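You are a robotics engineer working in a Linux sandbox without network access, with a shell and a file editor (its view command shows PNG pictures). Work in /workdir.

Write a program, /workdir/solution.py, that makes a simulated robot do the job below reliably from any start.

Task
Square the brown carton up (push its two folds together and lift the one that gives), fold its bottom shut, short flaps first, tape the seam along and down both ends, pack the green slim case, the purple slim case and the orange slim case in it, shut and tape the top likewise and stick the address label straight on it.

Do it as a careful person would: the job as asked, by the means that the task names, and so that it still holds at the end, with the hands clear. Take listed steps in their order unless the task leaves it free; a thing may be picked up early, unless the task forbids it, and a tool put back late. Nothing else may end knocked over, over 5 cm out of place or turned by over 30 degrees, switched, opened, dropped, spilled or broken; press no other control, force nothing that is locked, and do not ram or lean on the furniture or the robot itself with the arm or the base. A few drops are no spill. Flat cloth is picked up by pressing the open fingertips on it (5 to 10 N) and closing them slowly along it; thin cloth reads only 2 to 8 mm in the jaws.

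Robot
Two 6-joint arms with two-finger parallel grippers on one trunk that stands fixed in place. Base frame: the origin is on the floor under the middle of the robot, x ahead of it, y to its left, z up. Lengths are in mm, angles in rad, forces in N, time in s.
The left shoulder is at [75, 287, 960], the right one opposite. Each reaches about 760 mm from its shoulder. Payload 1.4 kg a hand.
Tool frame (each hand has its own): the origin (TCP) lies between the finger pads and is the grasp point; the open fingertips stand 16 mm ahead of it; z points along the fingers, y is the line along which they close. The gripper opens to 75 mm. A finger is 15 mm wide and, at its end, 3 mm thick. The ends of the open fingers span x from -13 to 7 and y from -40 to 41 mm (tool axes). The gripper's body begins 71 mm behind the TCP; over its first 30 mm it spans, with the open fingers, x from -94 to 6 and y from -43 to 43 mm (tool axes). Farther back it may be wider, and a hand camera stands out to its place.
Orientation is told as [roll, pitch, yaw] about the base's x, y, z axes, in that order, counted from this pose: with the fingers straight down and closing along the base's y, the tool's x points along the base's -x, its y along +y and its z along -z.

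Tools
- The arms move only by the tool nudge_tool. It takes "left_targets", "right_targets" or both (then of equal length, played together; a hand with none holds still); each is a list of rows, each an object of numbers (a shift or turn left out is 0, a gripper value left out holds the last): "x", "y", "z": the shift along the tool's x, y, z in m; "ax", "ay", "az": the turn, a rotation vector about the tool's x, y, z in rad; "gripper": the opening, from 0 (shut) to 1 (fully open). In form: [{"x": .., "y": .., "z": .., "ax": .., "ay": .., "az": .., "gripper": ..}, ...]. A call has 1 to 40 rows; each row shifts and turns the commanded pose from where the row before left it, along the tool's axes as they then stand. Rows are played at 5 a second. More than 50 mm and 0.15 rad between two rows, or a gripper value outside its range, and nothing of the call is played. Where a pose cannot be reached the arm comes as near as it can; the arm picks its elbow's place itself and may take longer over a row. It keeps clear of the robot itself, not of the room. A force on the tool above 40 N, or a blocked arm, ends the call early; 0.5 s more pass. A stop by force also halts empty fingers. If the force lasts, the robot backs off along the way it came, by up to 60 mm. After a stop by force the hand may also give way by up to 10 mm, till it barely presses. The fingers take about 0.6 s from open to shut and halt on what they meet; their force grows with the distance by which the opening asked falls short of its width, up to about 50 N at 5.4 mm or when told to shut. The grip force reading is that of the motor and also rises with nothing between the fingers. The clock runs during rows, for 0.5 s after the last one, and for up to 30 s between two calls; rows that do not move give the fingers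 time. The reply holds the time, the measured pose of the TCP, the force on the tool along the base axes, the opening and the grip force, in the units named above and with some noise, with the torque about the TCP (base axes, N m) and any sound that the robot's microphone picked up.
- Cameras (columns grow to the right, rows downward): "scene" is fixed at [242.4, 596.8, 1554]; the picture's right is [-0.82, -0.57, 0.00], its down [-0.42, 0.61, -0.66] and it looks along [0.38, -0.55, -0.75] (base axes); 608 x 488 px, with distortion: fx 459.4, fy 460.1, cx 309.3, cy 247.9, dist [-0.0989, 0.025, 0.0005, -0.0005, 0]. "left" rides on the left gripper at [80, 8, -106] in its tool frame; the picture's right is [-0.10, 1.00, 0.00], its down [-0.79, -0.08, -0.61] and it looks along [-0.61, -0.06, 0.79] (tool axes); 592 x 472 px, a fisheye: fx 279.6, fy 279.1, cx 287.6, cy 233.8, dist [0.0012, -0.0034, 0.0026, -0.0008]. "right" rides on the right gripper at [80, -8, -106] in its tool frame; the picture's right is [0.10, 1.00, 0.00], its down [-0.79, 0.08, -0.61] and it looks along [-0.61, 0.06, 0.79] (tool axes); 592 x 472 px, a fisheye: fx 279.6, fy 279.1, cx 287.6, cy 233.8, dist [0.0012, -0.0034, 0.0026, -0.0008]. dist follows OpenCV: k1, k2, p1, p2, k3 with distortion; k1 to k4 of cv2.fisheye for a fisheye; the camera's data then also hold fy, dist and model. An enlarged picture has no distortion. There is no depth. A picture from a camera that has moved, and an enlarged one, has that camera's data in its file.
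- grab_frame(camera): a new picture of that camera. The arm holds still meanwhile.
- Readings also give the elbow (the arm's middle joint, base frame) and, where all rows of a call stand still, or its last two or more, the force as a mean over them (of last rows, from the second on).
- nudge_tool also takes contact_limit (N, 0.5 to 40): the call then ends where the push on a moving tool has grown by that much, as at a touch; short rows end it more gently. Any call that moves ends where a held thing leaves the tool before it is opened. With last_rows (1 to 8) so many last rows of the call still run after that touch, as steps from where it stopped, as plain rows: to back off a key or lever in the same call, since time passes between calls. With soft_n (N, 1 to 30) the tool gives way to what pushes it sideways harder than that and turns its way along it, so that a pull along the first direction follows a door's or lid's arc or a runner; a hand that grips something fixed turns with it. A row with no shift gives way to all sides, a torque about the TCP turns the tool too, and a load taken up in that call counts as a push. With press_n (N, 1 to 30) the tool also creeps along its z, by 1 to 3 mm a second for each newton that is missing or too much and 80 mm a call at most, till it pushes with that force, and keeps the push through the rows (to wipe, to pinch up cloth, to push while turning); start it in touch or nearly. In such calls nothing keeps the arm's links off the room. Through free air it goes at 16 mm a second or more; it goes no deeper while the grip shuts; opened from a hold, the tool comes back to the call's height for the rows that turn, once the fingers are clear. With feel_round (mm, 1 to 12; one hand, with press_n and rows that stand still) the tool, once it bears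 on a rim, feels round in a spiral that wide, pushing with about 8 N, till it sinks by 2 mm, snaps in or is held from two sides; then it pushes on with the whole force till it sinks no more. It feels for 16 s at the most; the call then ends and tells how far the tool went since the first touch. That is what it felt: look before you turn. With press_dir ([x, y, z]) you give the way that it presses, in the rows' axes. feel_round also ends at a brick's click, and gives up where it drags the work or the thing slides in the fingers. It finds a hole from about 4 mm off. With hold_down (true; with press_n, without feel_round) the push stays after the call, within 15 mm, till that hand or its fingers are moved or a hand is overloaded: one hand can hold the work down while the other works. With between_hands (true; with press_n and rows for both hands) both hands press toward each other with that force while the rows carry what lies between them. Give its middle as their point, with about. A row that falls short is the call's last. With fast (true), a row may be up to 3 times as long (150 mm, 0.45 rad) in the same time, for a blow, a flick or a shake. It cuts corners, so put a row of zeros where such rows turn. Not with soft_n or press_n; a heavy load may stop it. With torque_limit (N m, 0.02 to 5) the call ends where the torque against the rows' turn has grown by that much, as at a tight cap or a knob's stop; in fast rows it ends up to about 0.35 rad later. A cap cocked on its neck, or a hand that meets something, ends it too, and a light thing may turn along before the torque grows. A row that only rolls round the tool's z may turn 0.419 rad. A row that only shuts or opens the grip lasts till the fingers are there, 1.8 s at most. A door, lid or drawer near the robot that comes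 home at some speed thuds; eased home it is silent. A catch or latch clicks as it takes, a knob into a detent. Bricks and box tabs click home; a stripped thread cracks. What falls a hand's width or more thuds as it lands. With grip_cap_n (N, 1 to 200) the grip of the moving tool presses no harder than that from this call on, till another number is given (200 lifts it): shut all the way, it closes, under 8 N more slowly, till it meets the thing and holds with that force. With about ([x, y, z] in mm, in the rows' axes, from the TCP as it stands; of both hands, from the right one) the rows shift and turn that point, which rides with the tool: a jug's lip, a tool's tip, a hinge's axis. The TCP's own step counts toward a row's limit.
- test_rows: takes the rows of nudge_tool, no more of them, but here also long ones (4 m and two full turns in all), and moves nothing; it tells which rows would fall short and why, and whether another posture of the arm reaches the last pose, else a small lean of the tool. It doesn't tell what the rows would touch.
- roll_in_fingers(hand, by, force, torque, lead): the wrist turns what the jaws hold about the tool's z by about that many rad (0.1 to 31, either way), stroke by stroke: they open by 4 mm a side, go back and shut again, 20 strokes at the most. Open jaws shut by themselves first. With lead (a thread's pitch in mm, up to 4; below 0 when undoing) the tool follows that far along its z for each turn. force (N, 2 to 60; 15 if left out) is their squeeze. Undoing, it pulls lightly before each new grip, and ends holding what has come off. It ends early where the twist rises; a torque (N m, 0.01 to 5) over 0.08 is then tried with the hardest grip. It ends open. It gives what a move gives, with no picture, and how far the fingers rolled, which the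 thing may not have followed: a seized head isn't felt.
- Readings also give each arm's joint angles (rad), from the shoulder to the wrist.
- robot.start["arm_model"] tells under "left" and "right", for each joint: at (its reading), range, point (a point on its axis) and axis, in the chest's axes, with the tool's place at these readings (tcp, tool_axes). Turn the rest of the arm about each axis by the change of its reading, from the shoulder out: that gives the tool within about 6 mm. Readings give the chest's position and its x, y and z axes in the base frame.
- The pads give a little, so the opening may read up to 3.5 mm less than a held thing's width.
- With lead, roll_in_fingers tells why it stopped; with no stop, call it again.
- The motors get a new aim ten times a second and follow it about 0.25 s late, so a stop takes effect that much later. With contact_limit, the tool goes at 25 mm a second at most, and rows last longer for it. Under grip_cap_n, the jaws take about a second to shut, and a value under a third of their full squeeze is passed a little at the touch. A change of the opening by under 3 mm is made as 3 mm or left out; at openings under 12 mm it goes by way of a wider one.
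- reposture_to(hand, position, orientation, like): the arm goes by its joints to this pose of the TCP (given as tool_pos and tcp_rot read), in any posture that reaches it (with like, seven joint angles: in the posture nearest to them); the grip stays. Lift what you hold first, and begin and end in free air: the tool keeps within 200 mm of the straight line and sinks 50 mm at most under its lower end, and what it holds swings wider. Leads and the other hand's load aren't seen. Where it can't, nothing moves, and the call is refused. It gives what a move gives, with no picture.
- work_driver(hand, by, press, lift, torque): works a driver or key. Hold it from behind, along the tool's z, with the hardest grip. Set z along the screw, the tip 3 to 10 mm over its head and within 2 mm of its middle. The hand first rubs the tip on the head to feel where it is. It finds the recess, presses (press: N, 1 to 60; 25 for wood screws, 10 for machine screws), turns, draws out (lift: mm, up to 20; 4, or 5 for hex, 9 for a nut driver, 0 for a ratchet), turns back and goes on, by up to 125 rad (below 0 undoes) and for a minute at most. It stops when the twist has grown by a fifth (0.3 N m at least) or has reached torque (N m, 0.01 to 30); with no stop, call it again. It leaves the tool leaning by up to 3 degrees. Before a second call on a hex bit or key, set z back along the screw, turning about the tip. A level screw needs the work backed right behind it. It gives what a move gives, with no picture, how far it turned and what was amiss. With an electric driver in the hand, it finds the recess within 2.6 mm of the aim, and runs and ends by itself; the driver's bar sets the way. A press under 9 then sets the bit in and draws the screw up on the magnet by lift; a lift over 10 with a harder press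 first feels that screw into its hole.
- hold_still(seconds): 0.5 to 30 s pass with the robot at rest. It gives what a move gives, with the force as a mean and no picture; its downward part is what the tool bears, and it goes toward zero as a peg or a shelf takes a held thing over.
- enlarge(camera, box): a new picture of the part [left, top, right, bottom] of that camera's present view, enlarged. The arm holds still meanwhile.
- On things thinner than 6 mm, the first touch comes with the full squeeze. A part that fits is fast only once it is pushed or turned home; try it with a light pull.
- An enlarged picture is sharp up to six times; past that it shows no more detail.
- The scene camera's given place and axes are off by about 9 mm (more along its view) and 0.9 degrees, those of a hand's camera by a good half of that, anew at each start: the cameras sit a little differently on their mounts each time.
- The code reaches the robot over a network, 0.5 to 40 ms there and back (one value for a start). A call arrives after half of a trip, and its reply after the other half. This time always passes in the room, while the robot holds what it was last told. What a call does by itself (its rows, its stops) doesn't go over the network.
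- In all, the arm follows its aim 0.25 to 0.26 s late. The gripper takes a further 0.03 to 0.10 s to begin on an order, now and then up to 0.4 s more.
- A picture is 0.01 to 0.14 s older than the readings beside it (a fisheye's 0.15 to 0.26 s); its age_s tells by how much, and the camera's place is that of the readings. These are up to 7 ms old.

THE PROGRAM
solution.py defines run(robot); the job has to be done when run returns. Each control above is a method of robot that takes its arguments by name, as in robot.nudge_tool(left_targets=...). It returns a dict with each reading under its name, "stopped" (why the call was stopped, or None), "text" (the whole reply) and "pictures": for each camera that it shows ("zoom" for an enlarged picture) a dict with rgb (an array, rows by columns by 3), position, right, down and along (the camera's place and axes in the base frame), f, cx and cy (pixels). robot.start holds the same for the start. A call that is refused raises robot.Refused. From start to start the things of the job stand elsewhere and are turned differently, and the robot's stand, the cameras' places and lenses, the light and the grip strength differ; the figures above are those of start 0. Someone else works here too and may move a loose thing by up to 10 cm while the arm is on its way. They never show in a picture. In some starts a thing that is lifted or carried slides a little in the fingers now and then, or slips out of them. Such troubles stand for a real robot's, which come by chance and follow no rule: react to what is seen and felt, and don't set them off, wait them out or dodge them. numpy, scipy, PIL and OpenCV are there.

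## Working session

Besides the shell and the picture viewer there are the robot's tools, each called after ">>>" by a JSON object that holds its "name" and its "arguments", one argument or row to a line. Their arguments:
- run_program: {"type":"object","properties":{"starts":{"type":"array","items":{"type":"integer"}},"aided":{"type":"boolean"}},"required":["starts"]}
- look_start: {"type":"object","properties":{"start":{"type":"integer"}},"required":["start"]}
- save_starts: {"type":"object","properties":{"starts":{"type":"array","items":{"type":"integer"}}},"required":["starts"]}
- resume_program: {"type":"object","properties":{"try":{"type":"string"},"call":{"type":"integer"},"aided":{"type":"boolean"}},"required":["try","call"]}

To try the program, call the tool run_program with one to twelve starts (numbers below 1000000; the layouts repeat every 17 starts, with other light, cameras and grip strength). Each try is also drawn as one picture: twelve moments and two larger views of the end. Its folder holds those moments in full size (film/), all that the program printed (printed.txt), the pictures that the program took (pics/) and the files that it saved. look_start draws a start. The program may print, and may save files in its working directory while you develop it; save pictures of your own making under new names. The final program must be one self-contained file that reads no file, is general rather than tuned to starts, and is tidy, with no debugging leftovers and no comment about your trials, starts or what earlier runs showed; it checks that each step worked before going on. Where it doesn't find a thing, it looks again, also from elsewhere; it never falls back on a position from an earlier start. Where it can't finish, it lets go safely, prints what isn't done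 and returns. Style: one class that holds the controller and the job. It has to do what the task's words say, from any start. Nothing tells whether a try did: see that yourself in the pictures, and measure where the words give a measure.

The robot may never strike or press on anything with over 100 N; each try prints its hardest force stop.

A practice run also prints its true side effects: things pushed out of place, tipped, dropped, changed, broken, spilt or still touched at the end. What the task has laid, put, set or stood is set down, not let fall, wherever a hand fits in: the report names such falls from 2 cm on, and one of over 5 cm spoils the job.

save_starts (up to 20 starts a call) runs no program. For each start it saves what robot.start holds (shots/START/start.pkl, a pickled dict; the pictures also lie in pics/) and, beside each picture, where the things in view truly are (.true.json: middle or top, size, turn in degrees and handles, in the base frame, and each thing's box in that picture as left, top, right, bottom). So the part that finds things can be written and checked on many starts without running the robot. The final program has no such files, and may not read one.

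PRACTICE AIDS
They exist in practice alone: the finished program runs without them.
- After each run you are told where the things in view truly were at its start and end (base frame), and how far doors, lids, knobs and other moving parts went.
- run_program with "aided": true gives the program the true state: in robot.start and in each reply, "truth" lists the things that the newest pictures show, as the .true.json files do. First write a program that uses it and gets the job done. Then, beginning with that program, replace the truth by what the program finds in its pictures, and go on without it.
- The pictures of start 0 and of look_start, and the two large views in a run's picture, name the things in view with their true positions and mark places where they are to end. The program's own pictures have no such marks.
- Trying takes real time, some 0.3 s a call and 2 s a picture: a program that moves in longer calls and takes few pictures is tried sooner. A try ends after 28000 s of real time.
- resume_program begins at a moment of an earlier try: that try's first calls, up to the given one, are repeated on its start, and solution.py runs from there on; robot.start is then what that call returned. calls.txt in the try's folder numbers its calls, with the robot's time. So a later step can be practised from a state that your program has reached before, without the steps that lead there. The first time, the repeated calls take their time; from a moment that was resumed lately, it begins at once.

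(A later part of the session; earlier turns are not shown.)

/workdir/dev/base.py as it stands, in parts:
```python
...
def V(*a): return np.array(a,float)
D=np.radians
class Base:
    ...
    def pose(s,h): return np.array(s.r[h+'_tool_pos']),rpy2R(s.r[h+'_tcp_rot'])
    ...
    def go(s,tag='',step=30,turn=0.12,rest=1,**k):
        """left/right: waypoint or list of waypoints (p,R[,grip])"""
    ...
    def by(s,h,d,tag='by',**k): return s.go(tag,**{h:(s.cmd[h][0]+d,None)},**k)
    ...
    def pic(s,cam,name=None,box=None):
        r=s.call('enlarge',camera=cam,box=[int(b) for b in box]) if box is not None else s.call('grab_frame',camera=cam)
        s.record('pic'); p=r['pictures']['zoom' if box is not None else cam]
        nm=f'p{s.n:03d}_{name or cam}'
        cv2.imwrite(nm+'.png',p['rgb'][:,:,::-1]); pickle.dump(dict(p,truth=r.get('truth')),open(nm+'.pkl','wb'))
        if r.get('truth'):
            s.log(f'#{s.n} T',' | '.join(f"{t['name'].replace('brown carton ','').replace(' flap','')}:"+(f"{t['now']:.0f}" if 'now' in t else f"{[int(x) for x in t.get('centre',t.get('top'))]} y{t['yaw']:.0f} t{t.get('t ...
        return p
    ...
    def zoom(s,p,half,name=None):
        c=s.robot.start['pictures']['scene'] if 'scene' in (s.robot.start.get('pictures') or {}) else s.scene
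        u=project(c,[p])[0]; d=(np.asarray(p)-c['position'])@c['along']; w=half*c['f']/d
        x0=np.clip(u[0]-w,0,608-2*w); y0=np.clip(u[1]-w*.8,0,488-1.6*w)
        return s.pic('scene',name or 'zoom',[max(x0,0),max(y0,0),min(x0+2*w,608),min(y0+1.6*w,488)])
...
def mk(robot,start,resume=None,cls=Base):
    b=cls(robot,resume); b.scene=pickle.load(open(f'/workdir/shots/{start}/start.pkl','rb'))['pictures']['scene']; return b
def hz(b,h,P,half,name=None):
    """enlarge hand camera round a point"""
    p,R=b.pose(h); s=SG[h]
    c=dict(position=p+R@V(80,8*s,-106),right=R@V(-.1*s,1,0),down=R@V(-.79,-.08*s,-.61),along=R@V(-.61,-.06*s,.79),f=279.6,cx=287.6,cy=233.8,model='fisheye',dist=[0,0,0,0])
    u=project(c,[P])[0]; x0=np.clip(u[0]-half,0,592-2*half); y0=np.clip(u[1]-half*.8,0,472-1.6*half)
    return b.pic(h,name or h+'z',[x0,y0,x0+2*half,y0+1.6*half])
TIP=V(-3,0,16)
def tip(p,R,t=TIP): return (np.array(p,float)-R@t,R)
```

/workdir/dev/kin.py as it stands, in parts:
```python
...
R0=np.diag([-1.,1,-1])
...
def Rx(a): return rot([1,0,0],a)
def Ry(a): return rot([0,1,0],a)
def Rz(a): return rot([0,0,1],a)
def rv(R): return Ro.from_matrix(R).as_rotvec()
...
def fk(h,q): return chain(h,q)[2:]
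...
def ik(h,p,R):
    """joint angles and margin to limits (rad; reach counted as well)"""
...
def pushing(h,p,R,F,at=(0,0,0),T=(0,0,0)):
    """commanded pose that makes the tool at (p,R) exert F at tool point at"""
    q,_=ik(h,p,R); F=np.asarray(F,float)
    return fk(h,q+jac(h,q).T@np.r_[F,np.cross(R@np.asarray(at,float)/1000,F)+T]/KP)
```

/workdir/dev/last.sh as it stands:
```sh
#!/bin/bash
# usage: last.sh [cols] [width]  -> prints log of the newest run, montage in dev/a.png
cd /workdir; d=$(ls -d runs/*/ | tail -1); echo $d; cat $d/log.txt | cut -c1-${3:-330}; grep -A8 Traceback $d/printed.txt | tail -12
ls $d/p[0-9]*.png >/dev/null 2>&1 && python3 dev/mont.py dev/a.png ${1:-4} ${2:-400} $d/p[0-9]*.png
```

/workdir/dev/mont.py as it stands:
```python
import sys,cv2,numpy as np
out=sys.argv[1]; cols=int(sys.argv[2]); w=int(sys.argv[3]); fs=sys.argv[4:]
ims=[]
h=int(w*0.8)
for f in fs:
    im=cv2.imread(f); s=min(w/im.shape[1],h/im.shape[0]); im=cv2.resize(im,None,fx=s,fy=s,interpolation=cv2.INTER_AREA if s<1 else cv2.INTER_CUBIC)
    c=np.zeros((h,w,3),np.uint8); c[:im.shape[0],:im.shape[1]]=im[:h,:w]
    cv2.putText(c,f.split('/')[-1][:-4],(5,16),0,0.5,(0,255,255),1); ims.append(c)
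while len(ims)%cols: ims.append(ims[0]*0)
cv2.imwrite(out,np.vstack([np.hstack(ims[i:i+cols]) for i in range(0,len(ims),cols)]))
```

View /workdir/dev/a.png

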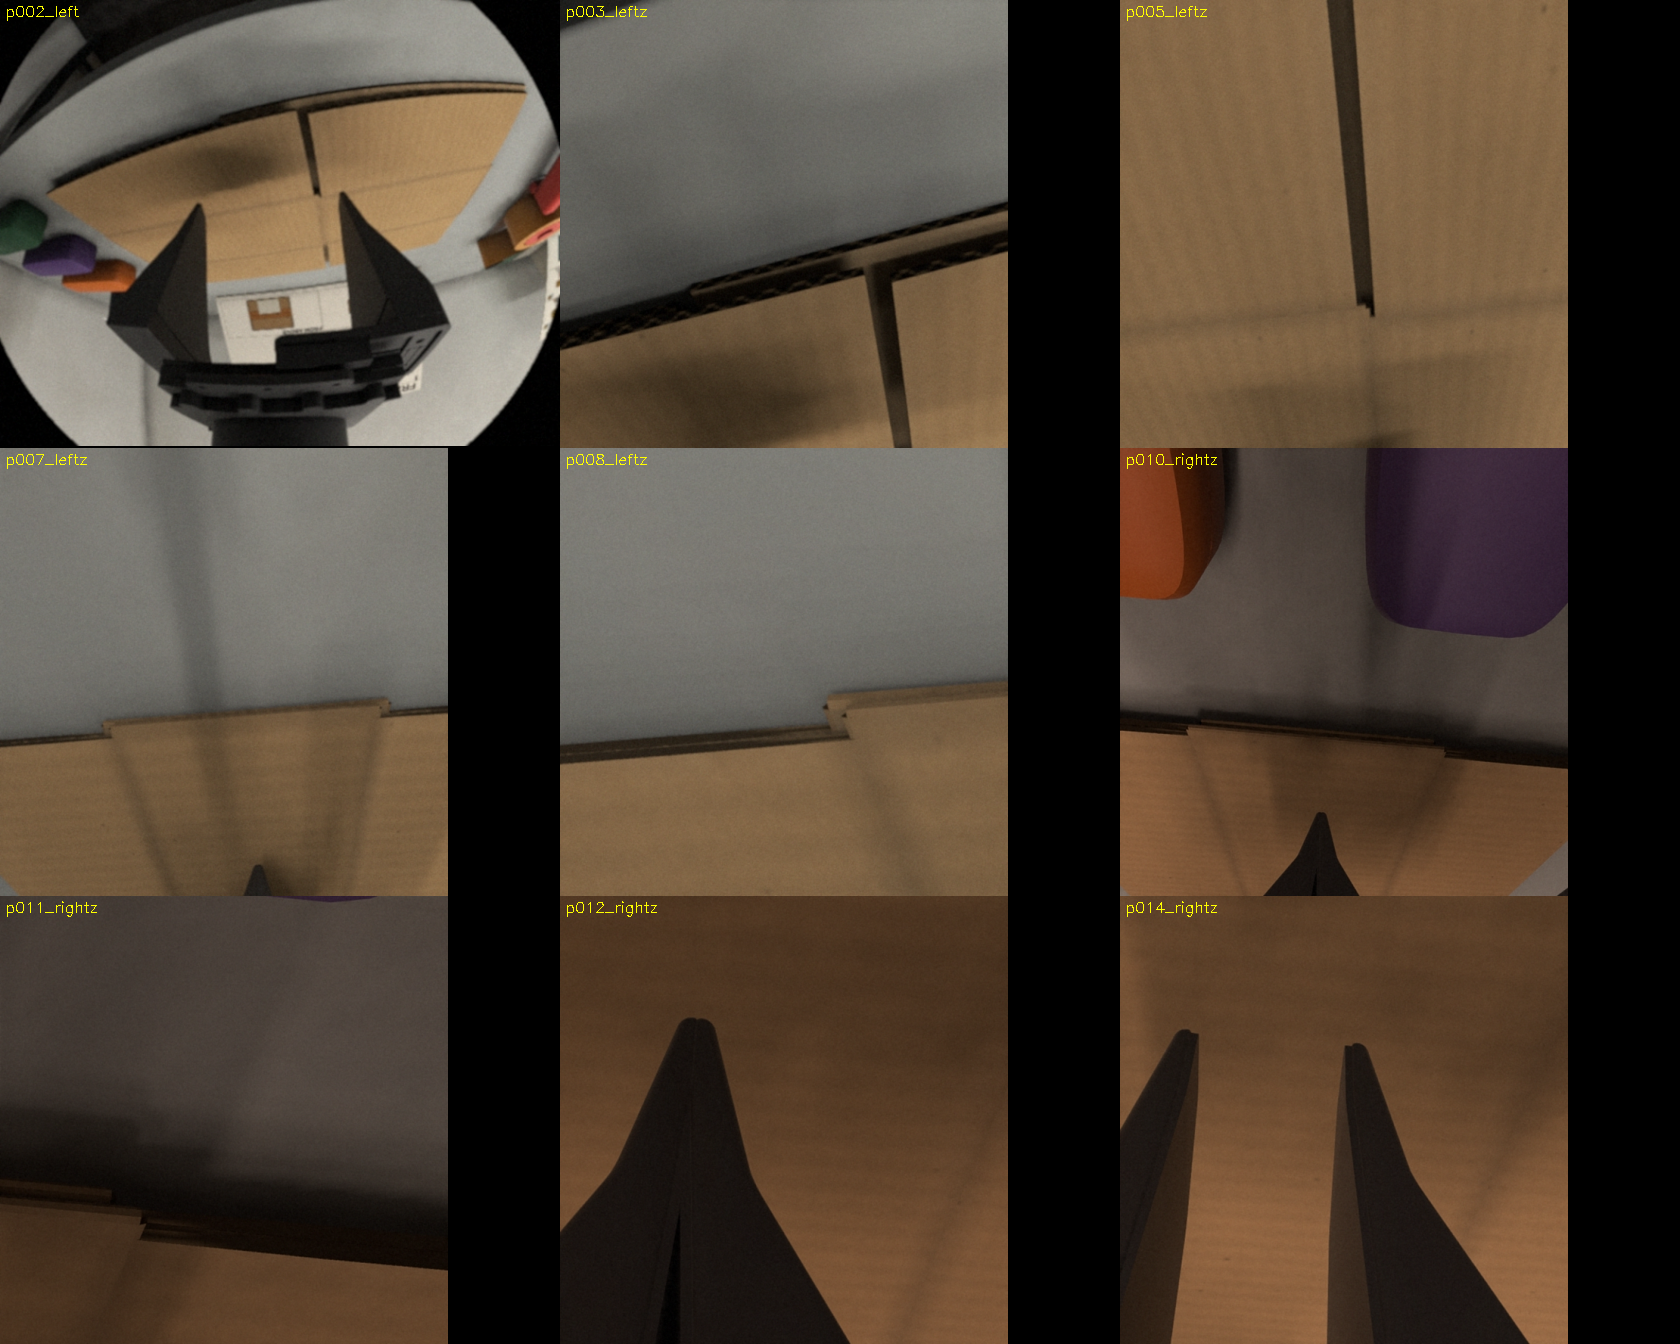

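```bash
cd /workdir; cat >> dev/base.py <<'E'
DB=np.array([.007,.022,.013,.015,.01,.016])
def settle(b,h,p,R,tol=1.5,n=6):
    """bring the read pose onto (p,R)"""
    qd,_=ik(h,p,R)
    for i in range(n):
        pm,Rm=b.pose(h)
        if np.linalg.norm(pm-p)<tol and np.linalg.norm(rv(Rm@R.T))<0.012: break
        q,_=ik(h,pm,Rm); qc,_=ik(h,*b.cmd[h]); e=qd-q; lead=qc-q
        lead=np.where(np.abs(e)<0.0015,lead*0.7,np.where(lead*e>0,lead,np.sign(e)*DB*0.6))
        b.go('settle',**{h:fk(h,qd+lead)},rest=1)
E
cat > solution.py <<'E'
import sys; sys.path.insert(0,'/workdir/dev')
from base import *
def run(robot):
    b=mk(robot,4); b.keep=lambda n:'carton' in n and 'inside' not in n
    RL=Ry(D(-25))@Rz(D(-90))@R0; RR=Rx(D(40))@R0
    b.go(left=(*tip((288,215,800),RL),0),right=(*tip((435,-70,820),RR),0))
    b.go(left=tip((288,215,755),RL),right=tip((435,-70,725),RR),step=15)
    settle(b,'left',*tip((288,215,748),RL)); b.pic('left'); hz(b,'left',b.pose('left')[0],70)
    b.by('left',V(14,0,-2),step=4); hz(b,'left',b.pose('left')[0],70)
    b.by('left',V(8,0,-16),step=4); hz(b,'left',b.pose('left')[0],70)
    b.go(right=tip((435,-15,730),RR),step=5); b.pic('right')
    for a in (10,20,35):
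        b.go(right=tip((435,150-160*np.cos(D(a)),755+160*np.sin(D(a))),RR),step=8); b.pic('right')
    b.pic('left'); b.zoom(V(435,150,800),280)
E
```

```text
(no output)
```

>>> {"name": "run_program", "arguments": {
  "starts": [4],
  "aided": true
}}

```text
start 4: the program ran to its end; ended at 20 s after 20 calls; force stops 0; side effects: parcel right is still touched; parcel back bottom is still touched; parcel front bottom is still touched; picture: runs/011_start4/film.png
truly, at the start (base frame, mm): brown carton middle [435.0, 235.0, 742.0], turned -90.0 degrees; green slim case middle [317.0, -175.0, 759.0], turned -90.0 degrees; brown carton inside top [390.0, 235.0, 828.0], turned -90.0 degrees; purple slim case middle [401.0, -175.0, 759.0], turned -90.0 degrees; orange slim case middle [485.0, -175.0, 759.0], turned -90.0 degrees; address label middle [605.0, -180.0, 815.0], turned -90.0 degrees; brown carton right bottom flap middle [345.0, 40.0, 745.0], turned to -0.0 degrees (shut 90.0, open 0.0); brown carton back bottom flap middle [341.0, 65.0, 752.0], turned to 0.0 degrees (shut 90.0, open 0.0); brown carton back wall middle [435.0, 65.0, 752.0], turned to 178.0 degrees (shut 90.0, open 0.0); brown carton front bottom flap middle [341.0, 235.0, 742.0], turned to 0.0 degrees (shut 90.0, open 0.0); brown carton left bottom flap middle [345.0, 260.0, 749.0], turned to 0.0 degrees (shut 90.0, open 0.0); brown carton back top flap middle [529.0, 65.0, 752.0], turned to 0.0 degrees (shut 90.0, open 0.0); brown carton left wall middle [435.0, 260.0, 749.0], turned to 2.0 degrees (shut 90.0, open 0.0); label feeder middle [631.0, -180.0, 777.0], turned -90.0 degrees; brown carton front top flap middle [529.0, 235.0, 742.0], turned to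 0.0 degrees (shut 90.0, open 0.0); brown carton left top flap middle [525.0, 260.0, 749.0], turned to 0.0 degrees (shut 90.0, open 0.0)
truly, at the end (base frame, mm): brown carton middle [439.0, 275.0, 807.0], turned -86.0 degrees; green slim case middle [317.0, -175.0, 759.0], turned -90.0 degrees; brown carton inside top [359.0, 270.0, 863.0], turned -86.0 degrees; purple slim case middle [406.0, -252.0, 759.0], turned -90.0 degrees; orange slim case middle [485.0, -175.0, 759.0], turned -90.0 degrees; address label middle [605.0, -180.0, 815.0], turned -90.0 degrees; brown carton front bottom flap middle [357.0, 269.0, 763.0], turned to 0.2 degrees (shut 90.0, open 0.0); brown carton left bottom flap middle [351.0, 295.0, 778.0], turned to 0.4 degrees (shut 90.0, open 0.0); brown carton right wall middle [448.0, 81.0, 820.0], turned to 7.9 degrees (shut 90.0, open 0.0); brown carton back wall middle [438.0, 107.0, 834.0], turned to 172.1 degrees (shut 90.0, open 0.0); brown carton right bottom flap middle [369.0, 75.0, 777.0], turned to -1.1 degrees (shut 90.0, open 0.0); brown carton back bottom flap middle [357.0, 100.0, 788.0], turned to 1.6 degrees (shut 90.0, open 0.0); brown carton left wall middle [430.0, 301.0, 821.0], turned to 7.9 degrees (shut 90.0, open 0.0); brown carton back top flap middle [521.0, 113.0, 878.0], turned to 0.0 degrees (shut 90.0, open 0.0); brown carton front top flap middle [522.0, 282.0, 852.0], turned to 0.0 degrees (shut 90.0, open 0.0); brown carton left top flap middle [509.0, 307.0, 863.0], turned to 0.0 degrees (shut 90.0, open 0.0)
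truly, parts that move: brown carton right bottom flap turns from 90 (shut) to 0 (open) degrees: -0 at the start, -1.1 to -0 on the way, -1.1 at the end; brown carton back bottom flap turns from 90 (shut) to 0 (open) degrees: 0 at the start, 0 to 1.6 on the way, 1.6 at the end; brown carton back wall turns from 90 (shut) to 0 (open) degrees: 178 at the start, 172.1 to 178 on the way, 172.1 at the end; brown carton front bottom flap turns from 90 (shut) to 0 (open) degrees: 0 at the start, -0.1 to 0.2 on the way, 0.2 at the end; brown carton left bottom flap turns from 90 (shut) to 0 (open) degrees: 0 at the start, 0 to 0.5 on the way, 0.4 at the end; brown carton back top flap turns from 90 (shut) to 0 (open) degrees: 0 at the start, 0 to 0 on the way, 0 at the end; brown carton left wall turns from 90 (shut) to 0 (open) degrees: 2 at the start, 2 to 7.9 on the way, 7.9 at the end; brown carton front top flap turns from 90 (shut) to 0 (open) degrees: 0 at the start, 0 to 0 on the way, 0 at the end
```

```bash
cd /workdir; dev/last.sh 5 380
```

```text
runs/011_start4/
#1 t=3.6  l p[278.  214.3 815.5] e[-3.2 -3.7  1. ] r[-0.6  0.9  0.5] F[ 1.5 -0.9  1.7] g0.0/39.1
#1 t=3.6  r p[426.  -81.4 833.7] e[-6.  -1.1  1.4] r[-1.4  0.5 -0.3] F[-6.5 -0.8  1.2] g0.0/38.7
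#2 t=5.7  l p[280.9 212.1 772.1] e[-0.3 -5.9  2.6] r[-0.9  0.2 -0.1] F[-1.4 -1.2  2.1] g0.0/38.8
#2 t=5.7  r p[439.6 -71.9 762.3] e[ 7.6  8.4 25. ] r[ 1.9 -1.9  0.3] F[-2.9 -0.6  7.8] g0.0/38.8
#3 t=6.7 settle l p[279.9 217.4 761.1] e[-1.4 -6.6  0.9] r[-1.   0.7 -0.5] F[-1.2 -1.1  1.1] g0.0/38.9
#4 t=7.6 settle l p[281.2 218.  762.4] e[-3.9 -2.8 -3.8] r[ 0.2  1.5 -1.3] F[ 0.5 -1.8 -3. ] g0.0/38.4
#5 T brown carton:[435, 235, 742] y-90 t0 | front bottom:0 | left bottom:0 | back wall:178 | right bottom:-0 | left wall:2 | back bottom:0 | back top:0 | left top:0 | front top:0
#6 T brown carton:[435, 235, 742] y-90 t0 | front bottom:0 | left bottom:0 | back wall:178 | right bottom:-0 | left wall:2 | back bottom:0 | back top:0 | left top:0 | front top:0
#7 t=9.3 by l p[292.4 220.7 764.5] e[-6.7 -0.1  0.3] r[ 0.1  0.7 -0.2] F[-2.8  0.8  3.3] g0.0/38.6
#8 T brown carton:[435, 235, 742] y-90 t0 | front bottom:0 | left bottom:0 | back wall:178 | left wall:2 | right bottom:-0 | back bottom:0 | back top:0 | left top:0 | front top:0
#9 t=11.2 by l p[311.5 222.4 761.4] e[ 4.4  1.6 13.2] r[ 1.4 -2.9  0.2] F[-9.1 -1.  16.9] g0.0/38.2
#10 T brown carton:[455, 236, 742] y-91 t0 | front bottom:-0 | left bottom:0 | right bottom:-0 | back wall:178 | left wall:2 | back bottom:0 | back top:0 | left top:0 | front top:0
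#11 t=14.4  r p[436.8 -47.3 754. ] e[  4.8 -22.   11.7] r[-0.8  0.2 -1.7] F[ -6.5 -10.8   7.3] g0.0/38.5
#12 T brown carton:[456, 236, 742] y-91 t0 | front bottom:-0 | left bottom:0 | right wall:2 | back wall:178 | right bottom:-0 | back bottom:0 | left wall:2 | back top:0 | left top:0
#13 t=16.6  r p[437.3 -42.5 763. ] e[  5.3 -24.6 -32. ] r[-4.1 -0.2 -1.5] F[ 2.6 -3.3 -5.8] g0.0/38.6
#14 T brown carton:[457, 241, 748] y-91 t3 | front bottom:-0 | left bottom:0 | right wall:2 | back wall:178 | right bottom:-0 | back bottom:0 | left wall:2 | back top:0 | left top:0 | front top:0
#15 t=18.2  r p[438.2 -37.7 791.3] e[  6.2 -27.1 -30.7] r[-4.4 -0.  -1.7] F[ 3.1 -6.3 -4.4] g0.0/38.4
#16 T brown carton:[454, 246, 782] y-90 t17 | front bottom:-0 | left bottom:0 | right wall:2 | back wall:178 | right bottom:-0 | left wall:2 | back bottom:0 | back top:0 | left top:0 | front top:0
#17 t=20.2  r p[435.5  -9.3 832.4] e[  3.5 -18.  -26.6] r[-3.9  0.1 -1. ] F[ 1.6 -3.1 -4.8] g0.0/38.6
#18 T brown carton:[439, 275, 807] y-86 t28 | front bottom:0 | left bottom:0 | right wall:8 | back wall:172 | right bottom:-1 | back bottom:2 | left wall:8 | back top:0 | front top:0 | left top:0
#19 T brown carton:[439, 275, 807] y-86 t28 | front bottom:0 | left bottom:0 | right wall:8 | back wall:172 | right bottom:-1 | back bottom:2 | left wall:8 | back top:0 | front top:0 | left top:0
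#20 T brown carton:[439, 275, 807] y-86 t28 | front bottom:0 | left bottom:0 | right wall:8 | back wall:172 | right bottom:-1 | back bottom:2 | left wall:8 | back top:0 | front top:0 | left top:0
```

View /workdir/dev/a.png

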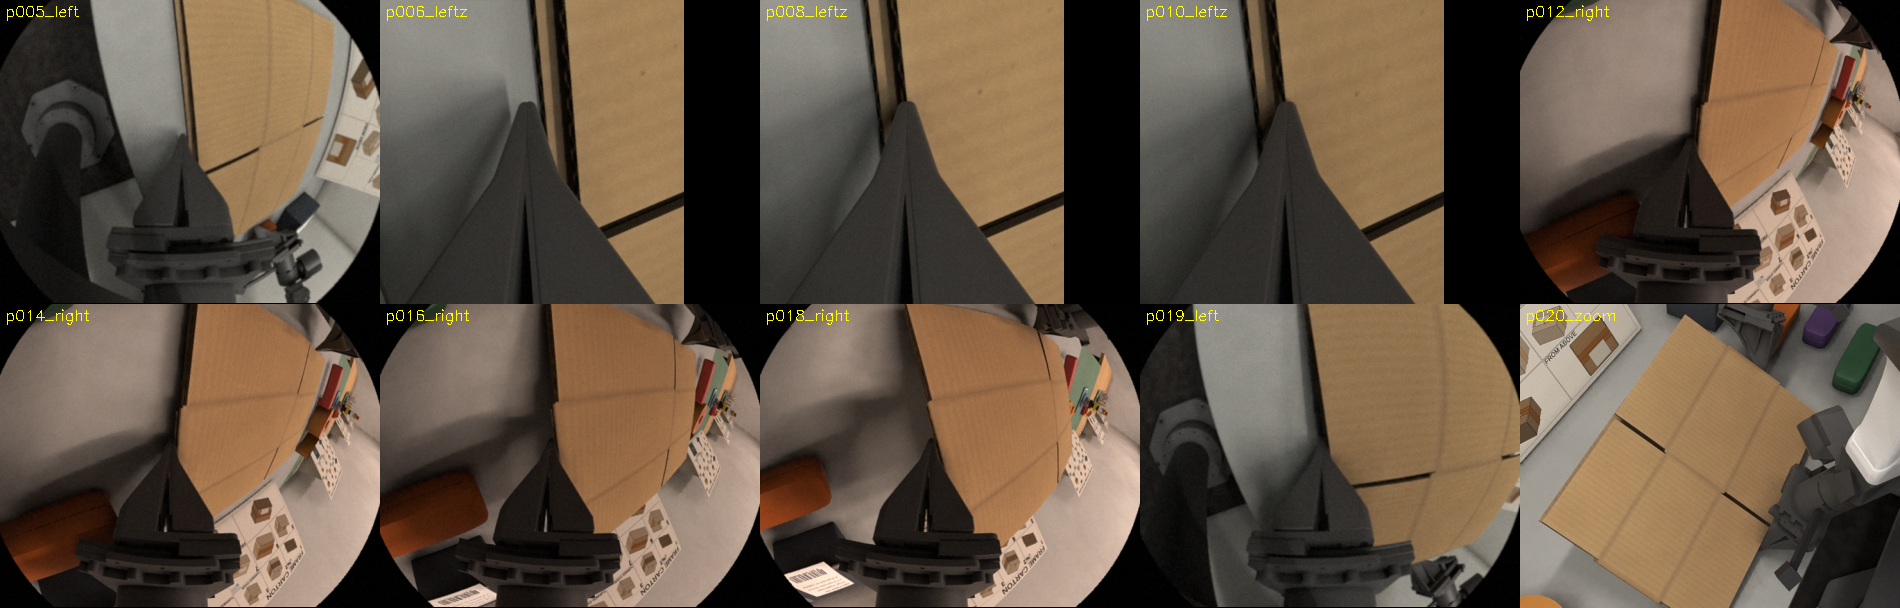

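```bash
cd /workdir; cat > solution.py <<'E'
import sys; sys.path.insert(0,'/workdir/dev')
from base import *
def run(robot):
    b=mk(robot,4,('011_start4',20)); b.keep=lambda n:n in('brown carton','brown carton left wall','brown carton back bottom flap')
    RL=Rx(D(-20))@R0; RR=Rx(D(25))@R0
    b.go(right=tip((435,0,930),b.cmd['right'][1]),step=10); b.pic('right')
    b.go(right=tip((435,-40,800),b.cmd['right'][1]),step=10); b.pic('right')
    b.go(right=tip((435,-70,800),RR),step=10); b.pic('right')
    b.by('left',V(-20,0,100)); b.pic('scene')
E
```

```text
(no output)
```

>>> {"name": "resume_program", "arguments": {
  "try": "011_start4",
  "call": 20,
  "aided": true
}}

```text
start 4: the program ran to its end; ended at 30 s after 8 calls; force stops 0; side effects: none; picture: runs/012_start4/film.png
truly, at the start (base frame, mm): brown carton middle [435.0, 235.0, 742.0], turned -90.0 degrees; green slim case middle [317.0, -175.0, 759.0], turned -90.0 degrees; brown carton inside top [390.0, 235.0, 828.0], turned -90.0 degrees; purple slim case middle [401.0, -175.0, 759.0], turned -90.0 degrees; orange slim case middle [485.0, -175.0, 759.0], turned -90.0 degrees; address label middle [605.0, -180.0, 815.0], turned -90.0 degrees; brown carton right bottom flap middle [345.0, 40.0, 745.0], turned to -0.0 degrees (shut 90.0, open 0.0); brown carton back bottom flap middle [341.0, 65.0, 752.0], turned to 0.0 degrees (shut 90.0, open 0.0); brown carton back wall middle [435.0, 65.0, 752.0], turned to 178.0 degrees (shut 90.0, open 0.0); brown carton front bottom flap middle [341.0, 235.0, 742.0], turned to 0.0 degrees (shut 90.0, open 0.0); brown carton left bottom flap middle [345.0, 260.0, 749.0], turned to 0.0 degrees (shut 90.0, open 0.0);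 brown carton back top flap middle [529.0, 65.0, 752.0], turned to 0.0 degrees (shut 90.0, open 0.0); brown carton left wall middle [435.0, 260.0, 749.0], turned to 2.0 degrees (shut 90.0, open 0.0); label feeder middle [631.0, -180.0, 777.0], turned -90.0 degrees; brown carton front top flap middle [529.0, 235.0, 742.0], turned to 0.0 degrees (shut 90.0, open 0.0); brown carton left top flap middle [525.0, 260.0, 749.0], turned to 0.0 degrees (shut 90.0, open 0.0)
truly, at the end (base frame, mm): brown carton middle [458.0, 270.0, 742.0], turned -90.0 degrees; green slim case middle [317.0, -175.0, 759.0], turned -90.0 degrees; brown carton inside top [413.0, 271.0, 828.0], turned -90.0 degrees; purple slim case middle [406.0, -252.0, 759.0], turned -90.0 degrees; orange slim case middle [485.0, -175.0, 759.0], turned -90.0 degrees; address label middle [605.0, -180.0, 815.0], turned -90.0 degrees; brown carton front bottom flap middle [364.0, 271.0, 742.0], turned to 0.6 degrees (shut 90.0, open 0.0); brown carton left bottom flap middle [368.0, 296.0, 749.0], turned to -0.2 degrees (shut 90.0, open 0.0); brown carton back bottom flap middle [363.0, 101.0, 752.0], turned to -0.2 degrees (shut 90.0, open 0.0); brown carton right wall middle [457.0, 75.0, 745.0], turned to 2.0 degrees (shut 90.0, open 0.0); brown carton right bottom flap middle [367.0, 76.0, 745.0], turned to 0.0 degrees (shut 90.0, open 0.0); brown carton back wall middle [457.0, 100.0, 752.0], turned to 178.0 degrees (shut 90.0, open 0.0); brown carton left wall middle [458.0, 295.0, 749.0], turned to 2.0 degrees (shut 90.0, open 0.0); brown carton right top flap middle [547.0, 75.0, 745.0], turned to 0.3 degrees (shut 90.0, open 0.0); brown carton back top flap middle [551.0, 100.0, 752.0], turned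 to -0.3 degrees (shut 90.0, open 0.0); label feeder middle [631.0, -180.0, 777.0], turned -90.0 degrees
truly, parts that move: brown carton right bottom flap turns from 90 (shut) to 0 (open) degrees: -0 at the start, -1.1 to -0 on the way, 0 at the end; brown carton back bottom flap turns from 90 (shut) to 0 (open) degrees: 0 at the start, -0.2 to 1.6 on the way, -0.2 at the end; brown carton back wall turns from 90 (shut) to 0 (open) degrees: 178 at the start, 172.1 to 178 on the way, 178 at the end; brown carton front bottom flap turns from 90 (shut) to 0 (open) degrees: 0 at the start, -0.1 to 0.6 on the way, 0.6 at the end; brown carton left bottom flap turns from 90 (shut) to 0 (open) degrees: 0 at the start, -0.2 to 0.5 on the way, -0.2 at the end; brown carton back top flap turns from 90 (shut) to 0 (open) degrees: 0 at the start, -0.3 to 0 on the way, -0.3 at the end; brown carton left wall turns from 90 (shut) to 0 (open) degrees: 2 at the start, 2 to 7.9 on the way, 2 at the end; brown carton front top flap turns from 90 (shut) to 0 (open) degrees: 0 at the start, 0 to 0.8 on the way, 0.8 at the end
```

```bash
cd /workdir; dev/last.sh 4 380; cat $(ls -d runs/*/ | tail -1)/calls.txt | tail -3
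```

```text
runs/012_start4/
#21 t=22.9  r p[429.1  -9.6 920.8] e[ -2.9   0.7 -21.5] r[-1.8  1.9 -0.1] F[-0.5  1.  -2.4] g0.0/38.6
#22 T brown carton:[458, 270, 742] y-90 t0 | back bottom:-0 | left wall:2
#23 t=26.6  r p[436.1 -46.8 822.4] e[ 4.1  3.5 10.1] r[-0.5 -1.2 -0.1] F[-0.1  0.6  1.9] g0.0/38.8
#24 T brown carton:[458, 270, 742] y-90 t0 | back bottom:-0 | left wall:2
#25 t=28.0  r p[432.2 -76.4 816.8] e[0.2 0.4 2.3] r[ 1.1  0.2 -0.6] F[-5.  -2.6  0.7] g0.0/38.4
#26 T brown carton:[458, 270, 742] y-90 t0 | back bottom:-0 | left wall:2
#27 t=29.6 by l p[288.  223.7 842.8] e[ 0.9  2.9 -5.4] r[ 0.2 -0.1 -0. ] F[ 0.7  1.6 -1.9] g0.0/38.6
#28 T brown carton:[458, 270, 742] y-90 t0 | back bottom:-0 | left wall:2
26 28.0 s grab_frame
27 29.6 s nudge_tool
28 29.6 s grab_frame
```

View /workdir/dev/a.png

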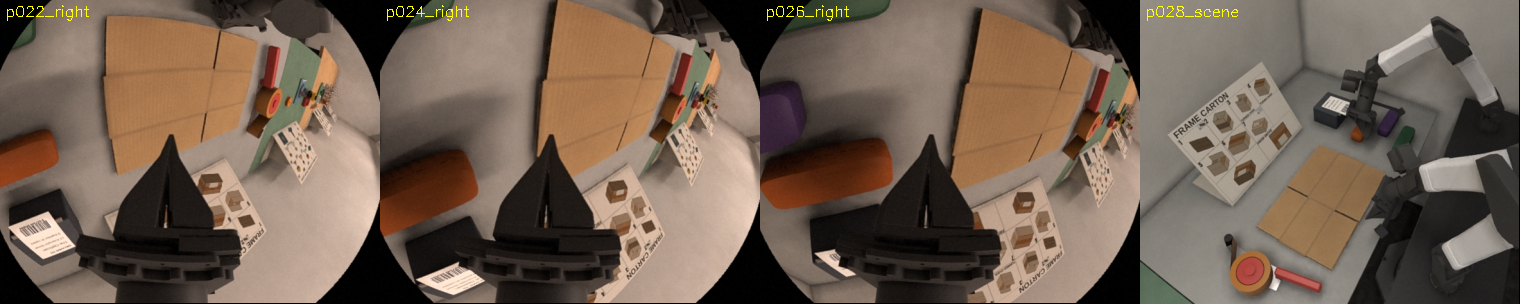

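```bash
cd /workdir; cat > solution.py <<'E'
import sys; sys.path.insert(0,'/workdir/dev')
from base import *
def run(robot):
    b=mk(robot,4,('011_start4',10)); b.keep=lambda n:n in('brown carton','brown carton left wall','brown carton back bottom flap','brown carton front bottom flap','brown carton right bottom flap')
    RR=Rx(D(40))@R0
    b.by('right',V(0,10,70))
    b.go(right=[tip((325,-60,820),RR),tip((325,-60,735),RR)],step=15)
    b.go(right=tip((325,-15,730),RR),step=5); b.pic('right')
    for a in (8,15,25,35):
        b.go(right=tip((325,150-160*np.cos(D(a)),755+160*np.sin(D(a))),RR),step=8); b.pic('right')
    b.pic('left'); b.zoom(V(435,150,800),280)
E
```

```text
(no output)
```

>>> {"name": "resume_program", "arguments": {
  "try": "011_start4",
  "call": 10,
  "aided": true
}}

```text
start 4: the program ran to its end; ended at 26 s after 14 calls; force stops 0; side effects: parcel left bottom is still touched; picture: runs/013_start4/film.png
truly, at the start (base frame, mm): brown carton middle [435.0, 235.0, 742.0], turned -90.0 degrees; green slim case middle [317.0, -175.0, 759.0], turned -90.0 degrees; brown carton inside top [390.0, 235.0, 828.0], turned -90.0 degrees; purple slim case middle [401.0, -175.0, 759.0], turned -90.0 degrees; orange slim case middle [485.0, -175.0, 759.0], turned -90.0 degrees; address label middle [605.0, -180.0, 815.0], turned -90.0 degrees; brown carton right bottom flap middle [345.0, 40.0, 745.0], turned to -0.0 degrees (shut 90.0, open 0.0); brown carton back bottom flap middle [341.0, 65.0, 752.0], turned to 0.0 degrees (shut 90.0, open 0.0); brown carton back wall middle [435.0, 65.0, 752.0], turned to 178.0 degrees (shut 90.0, open 0.0); brown carton front bottom flap middle [341.0, 235.0, 742.0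], turned to 0.0 degrees (shut 90.0, open 0.0); brown carton left bottom flap middle [345.0, 260.0, 749.0], turned to 0.0 degrees (shut 90.0, open 0.0); brown carton back top flap middle [529.0, 65.0, 752.0], turned to 0.0 degrees (shut 90.0, open 0.0); brown carton left wall middle [435.0, 260.0, 749.0], turned to 2.0 degrees (shut 90.0, open 0.0); label feeder middle [631.0, -180.0, 777.0], turned -90.0 degrees; brown carton front top flap middle [529.0, 235.0, 742.0], turned to 0.0 degrees (shut 90.0, open 0.0); brown carton left top flap middle [525.0, 260.0, 749.0], turned to 0.0 degrees (shut 90.0, open 0.0)
truly, at the end (base frame, mm): brown carton middle [460.0, 237.0, 742.0], turned -93.0 degrees; green slim case middle [316.0, -174.0, 759.0], turned -90.0 degrees; brown carton inside top [416.0, 240.0, 829.0], turned -93.0 degrees; purple slim case middle [406.0, -252.0, 759.0], turned -90.0 degrees; orange slim case middle [484.0, -176.0, 759.0], turned -89.0 degrees; address label middle [605.0, -180.0, 815.0], turned -90.0 degrees; brown carton front bottom flap middle [366.0, 242.0, 742.0], turned to -0.2 degrees (shut 90.0, open 0.0); brown carton left bottom flap middle [372.0, 267.0, 748.0], turned to 0.6 degrees (shut 90.0, open 0.0); brown carton right bottom flap middle [359.0, 47.0, 745.0], turned to 0.7 degrees (shut 90.0, open 0.0); brown carton back bottom flap middle [357.0, 73.0, 752.0], turned to -0.8 degrees (shut 90.0, open 0.0); brown carton left wall middle [461.0, 262.0, 749.0], turned to 2.0 degrees (shut 90.0, open 0.0); brown carton right wall middle [449.0, 42.0, 745.0], turned to 2.0 degrees (shut 90.0, open 0.0); brown carton back wall middle [451.0, 68.0, 752.0], turned to 178.0 degrees (shut 90.0, open 0.0); brown carton left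 top flap middle [551.0, 257.0, 749.0], turned to 0.0 degrees (shut 90.0, open 0.0); brown carton front top flap middle [554.0, 232.0, 742.0], turned to 0.2 degrees (shut 90.0, open 0.0); brown carton back top flap middle [544.0, 62.0, 752.0], turned to 0.0 degrees (shut 90.0, open 0.0)
truly, parts that move: brown carton right bottom flap turns from 90 (shut) to 0 (open) degrees: -0 at the start, -0.1 to 3.5 on the way, 0.7 at the end; brown carton back bottom flap turns from 90 (shut) to 0 (open) degrees: 0 at the start, -3.3 to 0 on the way, -0.8 at the end; brown carton back wall turns from 90 (shut) to 0 (open) degrees: 178 at the start, 178 to 178 on the way, 178 at the end; brown carton front bottom flap turns from 90 (shut) to 0 (open) degrees: 0 at the start, -2.5 to 0 on the way, -0.2 at the end; brown carton left bottom flap turns from 90 (shut) to 0 (open) degrees: 0 at the start, 0 to 2.8 on the way, 0.6 at the end; brown carton back top flap turns from 90 (shut) to 0 (open) degrees: 0 at the start, 0 to 0 on the way, 0 at the end; brown carton left wall turns from 90 (shut) to 0 (open) degrees: 2 at the start, 2 to 2 on the way, 2 at the end; brown carton front top flap turns from 90 (shut) to 0 (open) degrees: 0 at the start, 0 to 0.2 on the way, 0.2 at the end
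```

```bash
cd /workdir; dev/last.sh 4 380
```

```text
runs/013_start4/
#11 t=12.6 by r p[429.3 -72.8 797.4] e[-2.7 -2.5 -9.9] r[0.6 0.5 0.2] F[ 1.2 -0.4 -1.6] g0.0/38.6
#12 t=16.1  r p[326.1 -65.7 763.4] e[ 4.1  4.6 16.1] r[ 2.2 -0.4 -0.1] F[-1.5 -2.3  8.1] g0.0/38.9
#13 t=18.9  r p[324.2 -43.1 753.5] e[  2.2 -17.8  11.2] r[-0.2  1.3 -1.5] F[ -4.1 -16.   14.3] g0.0/38.4
#14 T brown carton:[457, 236, 742] y-91 t0 | front bottom:-0 | right bottom:-0 | back bottom:0 | left wall:2
#15 t=20.9  r p[317.  -37.1 764.9] e[ -5.  -18.4 -24.6] r[-4.1  1.  -0.9] F[ 2.2 -3.9 -6.2] g0.0/38.9
#16 T brown carton:[460, 237, 743] y-93 t1 | front bottom:-2 | right bottom:4 | back bottom:-3 | left wall:2
#17 t=22.3  r p[318.9 -20.9 797.2] e[ -3.1  -6.1 -11.5] r[-1.8  0.5 -0.2] F[ 0.  -0.9 -3.4] g0.0/38.6
#18 T brown carton:[460, 237, 742] y-93 t0 | front bottom:-0 | right bottom:1 | back bottom:-1 | left wall:2
#19 t=23.9  r p[318.7 -11.9 819.9] e[ -3.3  -6.6 -15. ] r[-1.4  0.7 -0.1] F[ 0.  -2.1 -3.1] g0.0/38.4
#20 T brown carton:[460, 237, 742] y-93 t0 | front bottom:-0 | right bottom:1 | back bottom:-1 | left wall:2
#21 t=25.5  r p[317.7   3.9 845.4] e[ -4.3  -4.8 -13.6] r[-0.9  1.1  0.2] F[ 0.7  0.8 -3.4] g0.0/38.7
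#22 T brown carton:[460, 237, 742] y-93 t0 | front bottom:-0 | right bottom:1 | back bottom:-1 | left wall:2
#23 T brown carton:[460, 237, 742] y-93 t0 | front bottom:-0 | right bottom:1 | back bottom:-1 | left wall:2
#24 T brown carton:[460, 237, 742] y-93 t0 | front bottom:-0 | right bottom:1 | back bottom:-1 | left wall:2
```

View /workdir/dev/a.png

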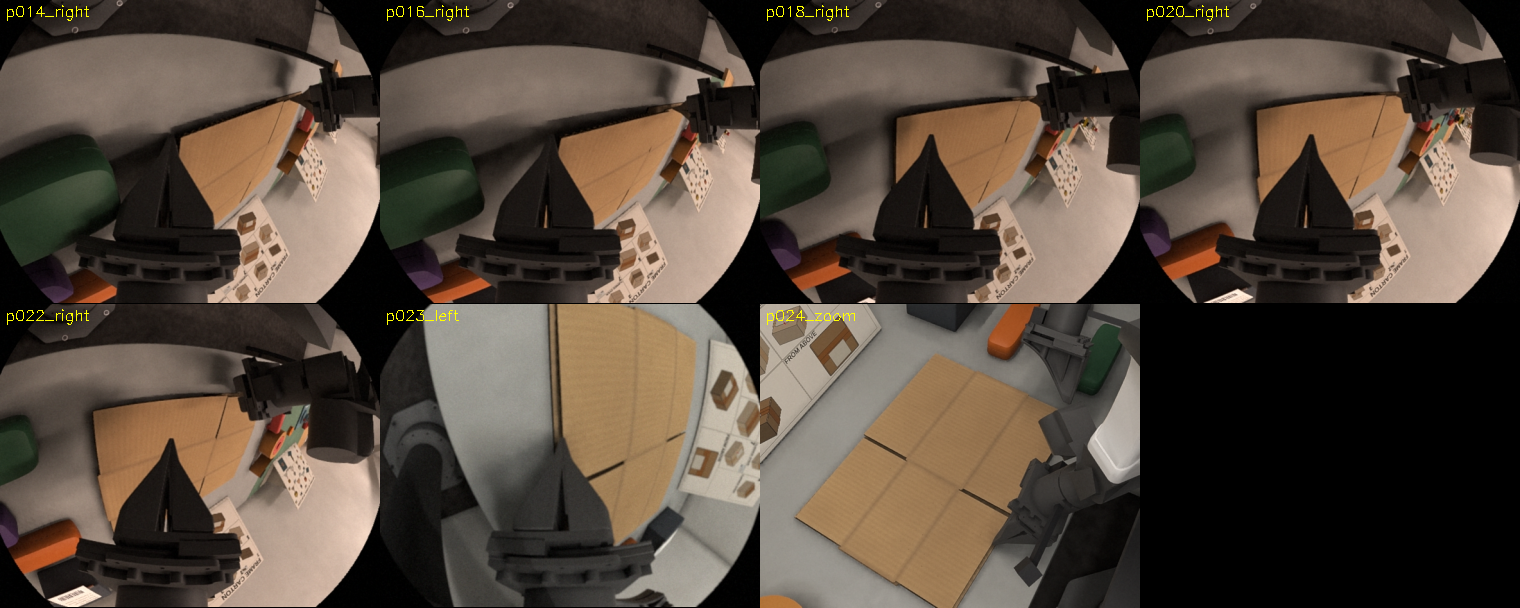

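```bash
cd /workdir; cat > solution.py <<'E'
import sys; sys.path.insert(0,'/workdir/dev')
from base import *
def run(robot):
    b=mk(robot,4); b.keep=lambda n:'left wall' in n or n=='brown carton'
    RL=Rx(D(-30))@R0; RR=Rx(D(32))@R0
    b.go(left=(*tip((435,355,820),RL),0),right=(*tip((435,-58,820),RR),0))
    b.go(left=tip((435,355,728),RL),right=tip((435,-58,728),RR),step=15)
    z0=b.pose('right')[0][2]
    p=tip((435,-56,740),RR)[0]; p[2]=z0+8
    settle(b,'right',p,RR,tol=1); hz(b,'right',b.pose('right')[0],60)
    for y in (5,10,15):
        settle(b,'right',p+V(0,y,0),RR,tol=1,n=2); hz(b,'right',b.pose('right')[0],60)
    for F in (5,10,15,20,24):
        pr=b.pose('right')[0]
        b.go(f'F{F}',left=pushing('left',*tip((435,351,741),RL),(0,-F,-4),TIP),right=pushing('right',pr,RR,(0,F,-1),TIP),step=8,turn=.03,rest=3)
        hz(b,'right',b.pose('right')[0],60)
    hz(b,'left',b.pose('left')[0],60)
E
```

```text
(no output)
```

>>> {"name": "run_program", "arguments": {
  "starts": [4],
  "aided": true
}}

```text
start 4: the program ran to its end; ended at 26 s after 27 calls; force stops 0; side effects: parcel is still touched; parcel back is still touched; picture: runs/014_start4/film.png
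truly, at the start (base frame, mm): brown carton middle [435.0, 235.0, 742.0], turned -90.0 degrees; green slim case middle [317.0, -175.0, 759.0], turned -90.0 degrees; brown carton inside top [390.0, 235.0, 828.0], turned -90.0 degrees; purple slim case middle [401.0, -175.0, 759.0], turned -90.0 degrees; orange slim case middle [485.0, -175.0, 759.0], turned -90.0 degrees; address label middle [605.0, -180.0, 815.0], turned -90.0 degrees; brown carton right bottom flap middle [345.0, 40.0, 745.0], turned to -0.0 degrees (shut 90.0, open 0.0); brown carton back bottom flap middle [341.0, 65.0, 752.0], turned to 0.0 degrees (shut 90.0, open 0.0); brown carton back wall middle [435.0, 65.0, 752.0], turned to 178.0 degrees (shut 90.0, open 0.0); brown carton front bottom flap middle [341.0, 235.0, 742.0], turned to 0.0 degrees (shut 90.0, open 0.0); brown carton left bottom flap middle [345.0, 260.0, 749.0], turned to 0.0 degrees (shut 90.0, open 0.0); brown carton back top flap middle [529.0, 65.0, 752.0], turned to 0.0 degrees (shut 90.0, open 0.0); brown carton left wall middle [435.0, 260.0, 749.0], turned to 2.0 degrees (shut 90.0, open 0.0); label feeder middle [631.0, -180.0, 777.0], turned -90.0 degrees; brown carton front top flap middle [529.0, 235.0, 742.0], turned to 0.0 degrees (shut 90.0, open 0.0); brown carton left top flap middle [525.0, 260.0, 749.0], turned to 0.0 degrees (shut 90.0, open 0.0)
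truly, at the end (base frame, mm): brown carton middle [435.0, 245.0, 742.0], turned -90.0 degrees; green slim case middle [317.0, -175.0, 759.0], turned -90.0 degrees; brown carton inside top [390.0, 245.0, 828.0], turned -90.0 degrees; purple slim case middle [401.0, -175.0, 759.0], turned -90.0 degrees; orange slim case middle [485.0, -175.0, 759.0], turned -90.0 degrees; address label middle [605.0, -180.0, 815.0], turned -90.0 degrees; brown carton left wall middle [435.0, 270.0, 749.0], turned to 2.2 degrees (shut 90.0, open 0.0); brown carton right wall middle [435.0, 50.0, 745.0], turned to 2.2 degrees (shut 90.0, open 0.0); brown carton back wall middle [435.0, 75.0, 752.0], turned to 177.8 degrees (shut 90.0, open 0.0); brown carton left top flap middle [525.0, 270.0, 749.0], turned to 0.0 degrees (shut 90.0, open 0.0); brown carton right bottom flap middle [345.0, 50.0, 745.0], turned to -0.0 degrees (shut 90.0, open 0.0); brown carton left bottom flap middle [345.0, 270.0, 749.0], turned to 0.0 degrees (shut 90.0, open 0.0); brown carton right top flap middle [525.0, 50.0, 745.0], turned to -0.0 degrees (shut 90.0, open 0.0); red tape gun middle [469.0, 484.0, 769.0], turned 10.0 degrees; brown carton back bottom flap middle [341.0, 75.0, 752.0], turned to 0.0 degrees (shut 90.0, open 0.0); brown carton front top flap middle [529.0, 245.0, 742.0], turned to 0.0 degrees (shut 90.0, open 0.0)
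truly, parts that move: brown carton right bottom flap turns from 90 (shut) to 0 (open) degrees: -0 at the start, -0 to -0 on the way, -0 at the end; brown carton back bottom flap turns from 90 (shut) to 0 (open) degrees: 0 at the start, 0 to 0 on the way, 0 at the end; brown carton back wall turns from 90 (shut) to 0 (open) degrees: 178 at the start, 177.8 to 178 on the way, 177.8 at the end; brown carton front bottom flap turns from 90 (shut) to 0 (open) degrees: 0 at the start, 0 to 0 on the way, 0 at the end; brown carton left bottom flap turns from 90 (shut) to 0 (open) degrees: 0 at the start, 0 to 0 on the way, 0 at the end; brown carton back top flap turns from 90 (shut) to 0 (open) degrees: 0 at the start, 0 to 0 on the way, 0 at the end; brown carton left wall turns from 90 (shut) to 0 (open) degrees: 2 at the start, 2 to 2.2 on the way, 2.2 at the end; brown carton front top flap turns from 90 (shut) to 0 (open) degrees: 0 at the start, 0 to 0 on the way, 0 at the end
```

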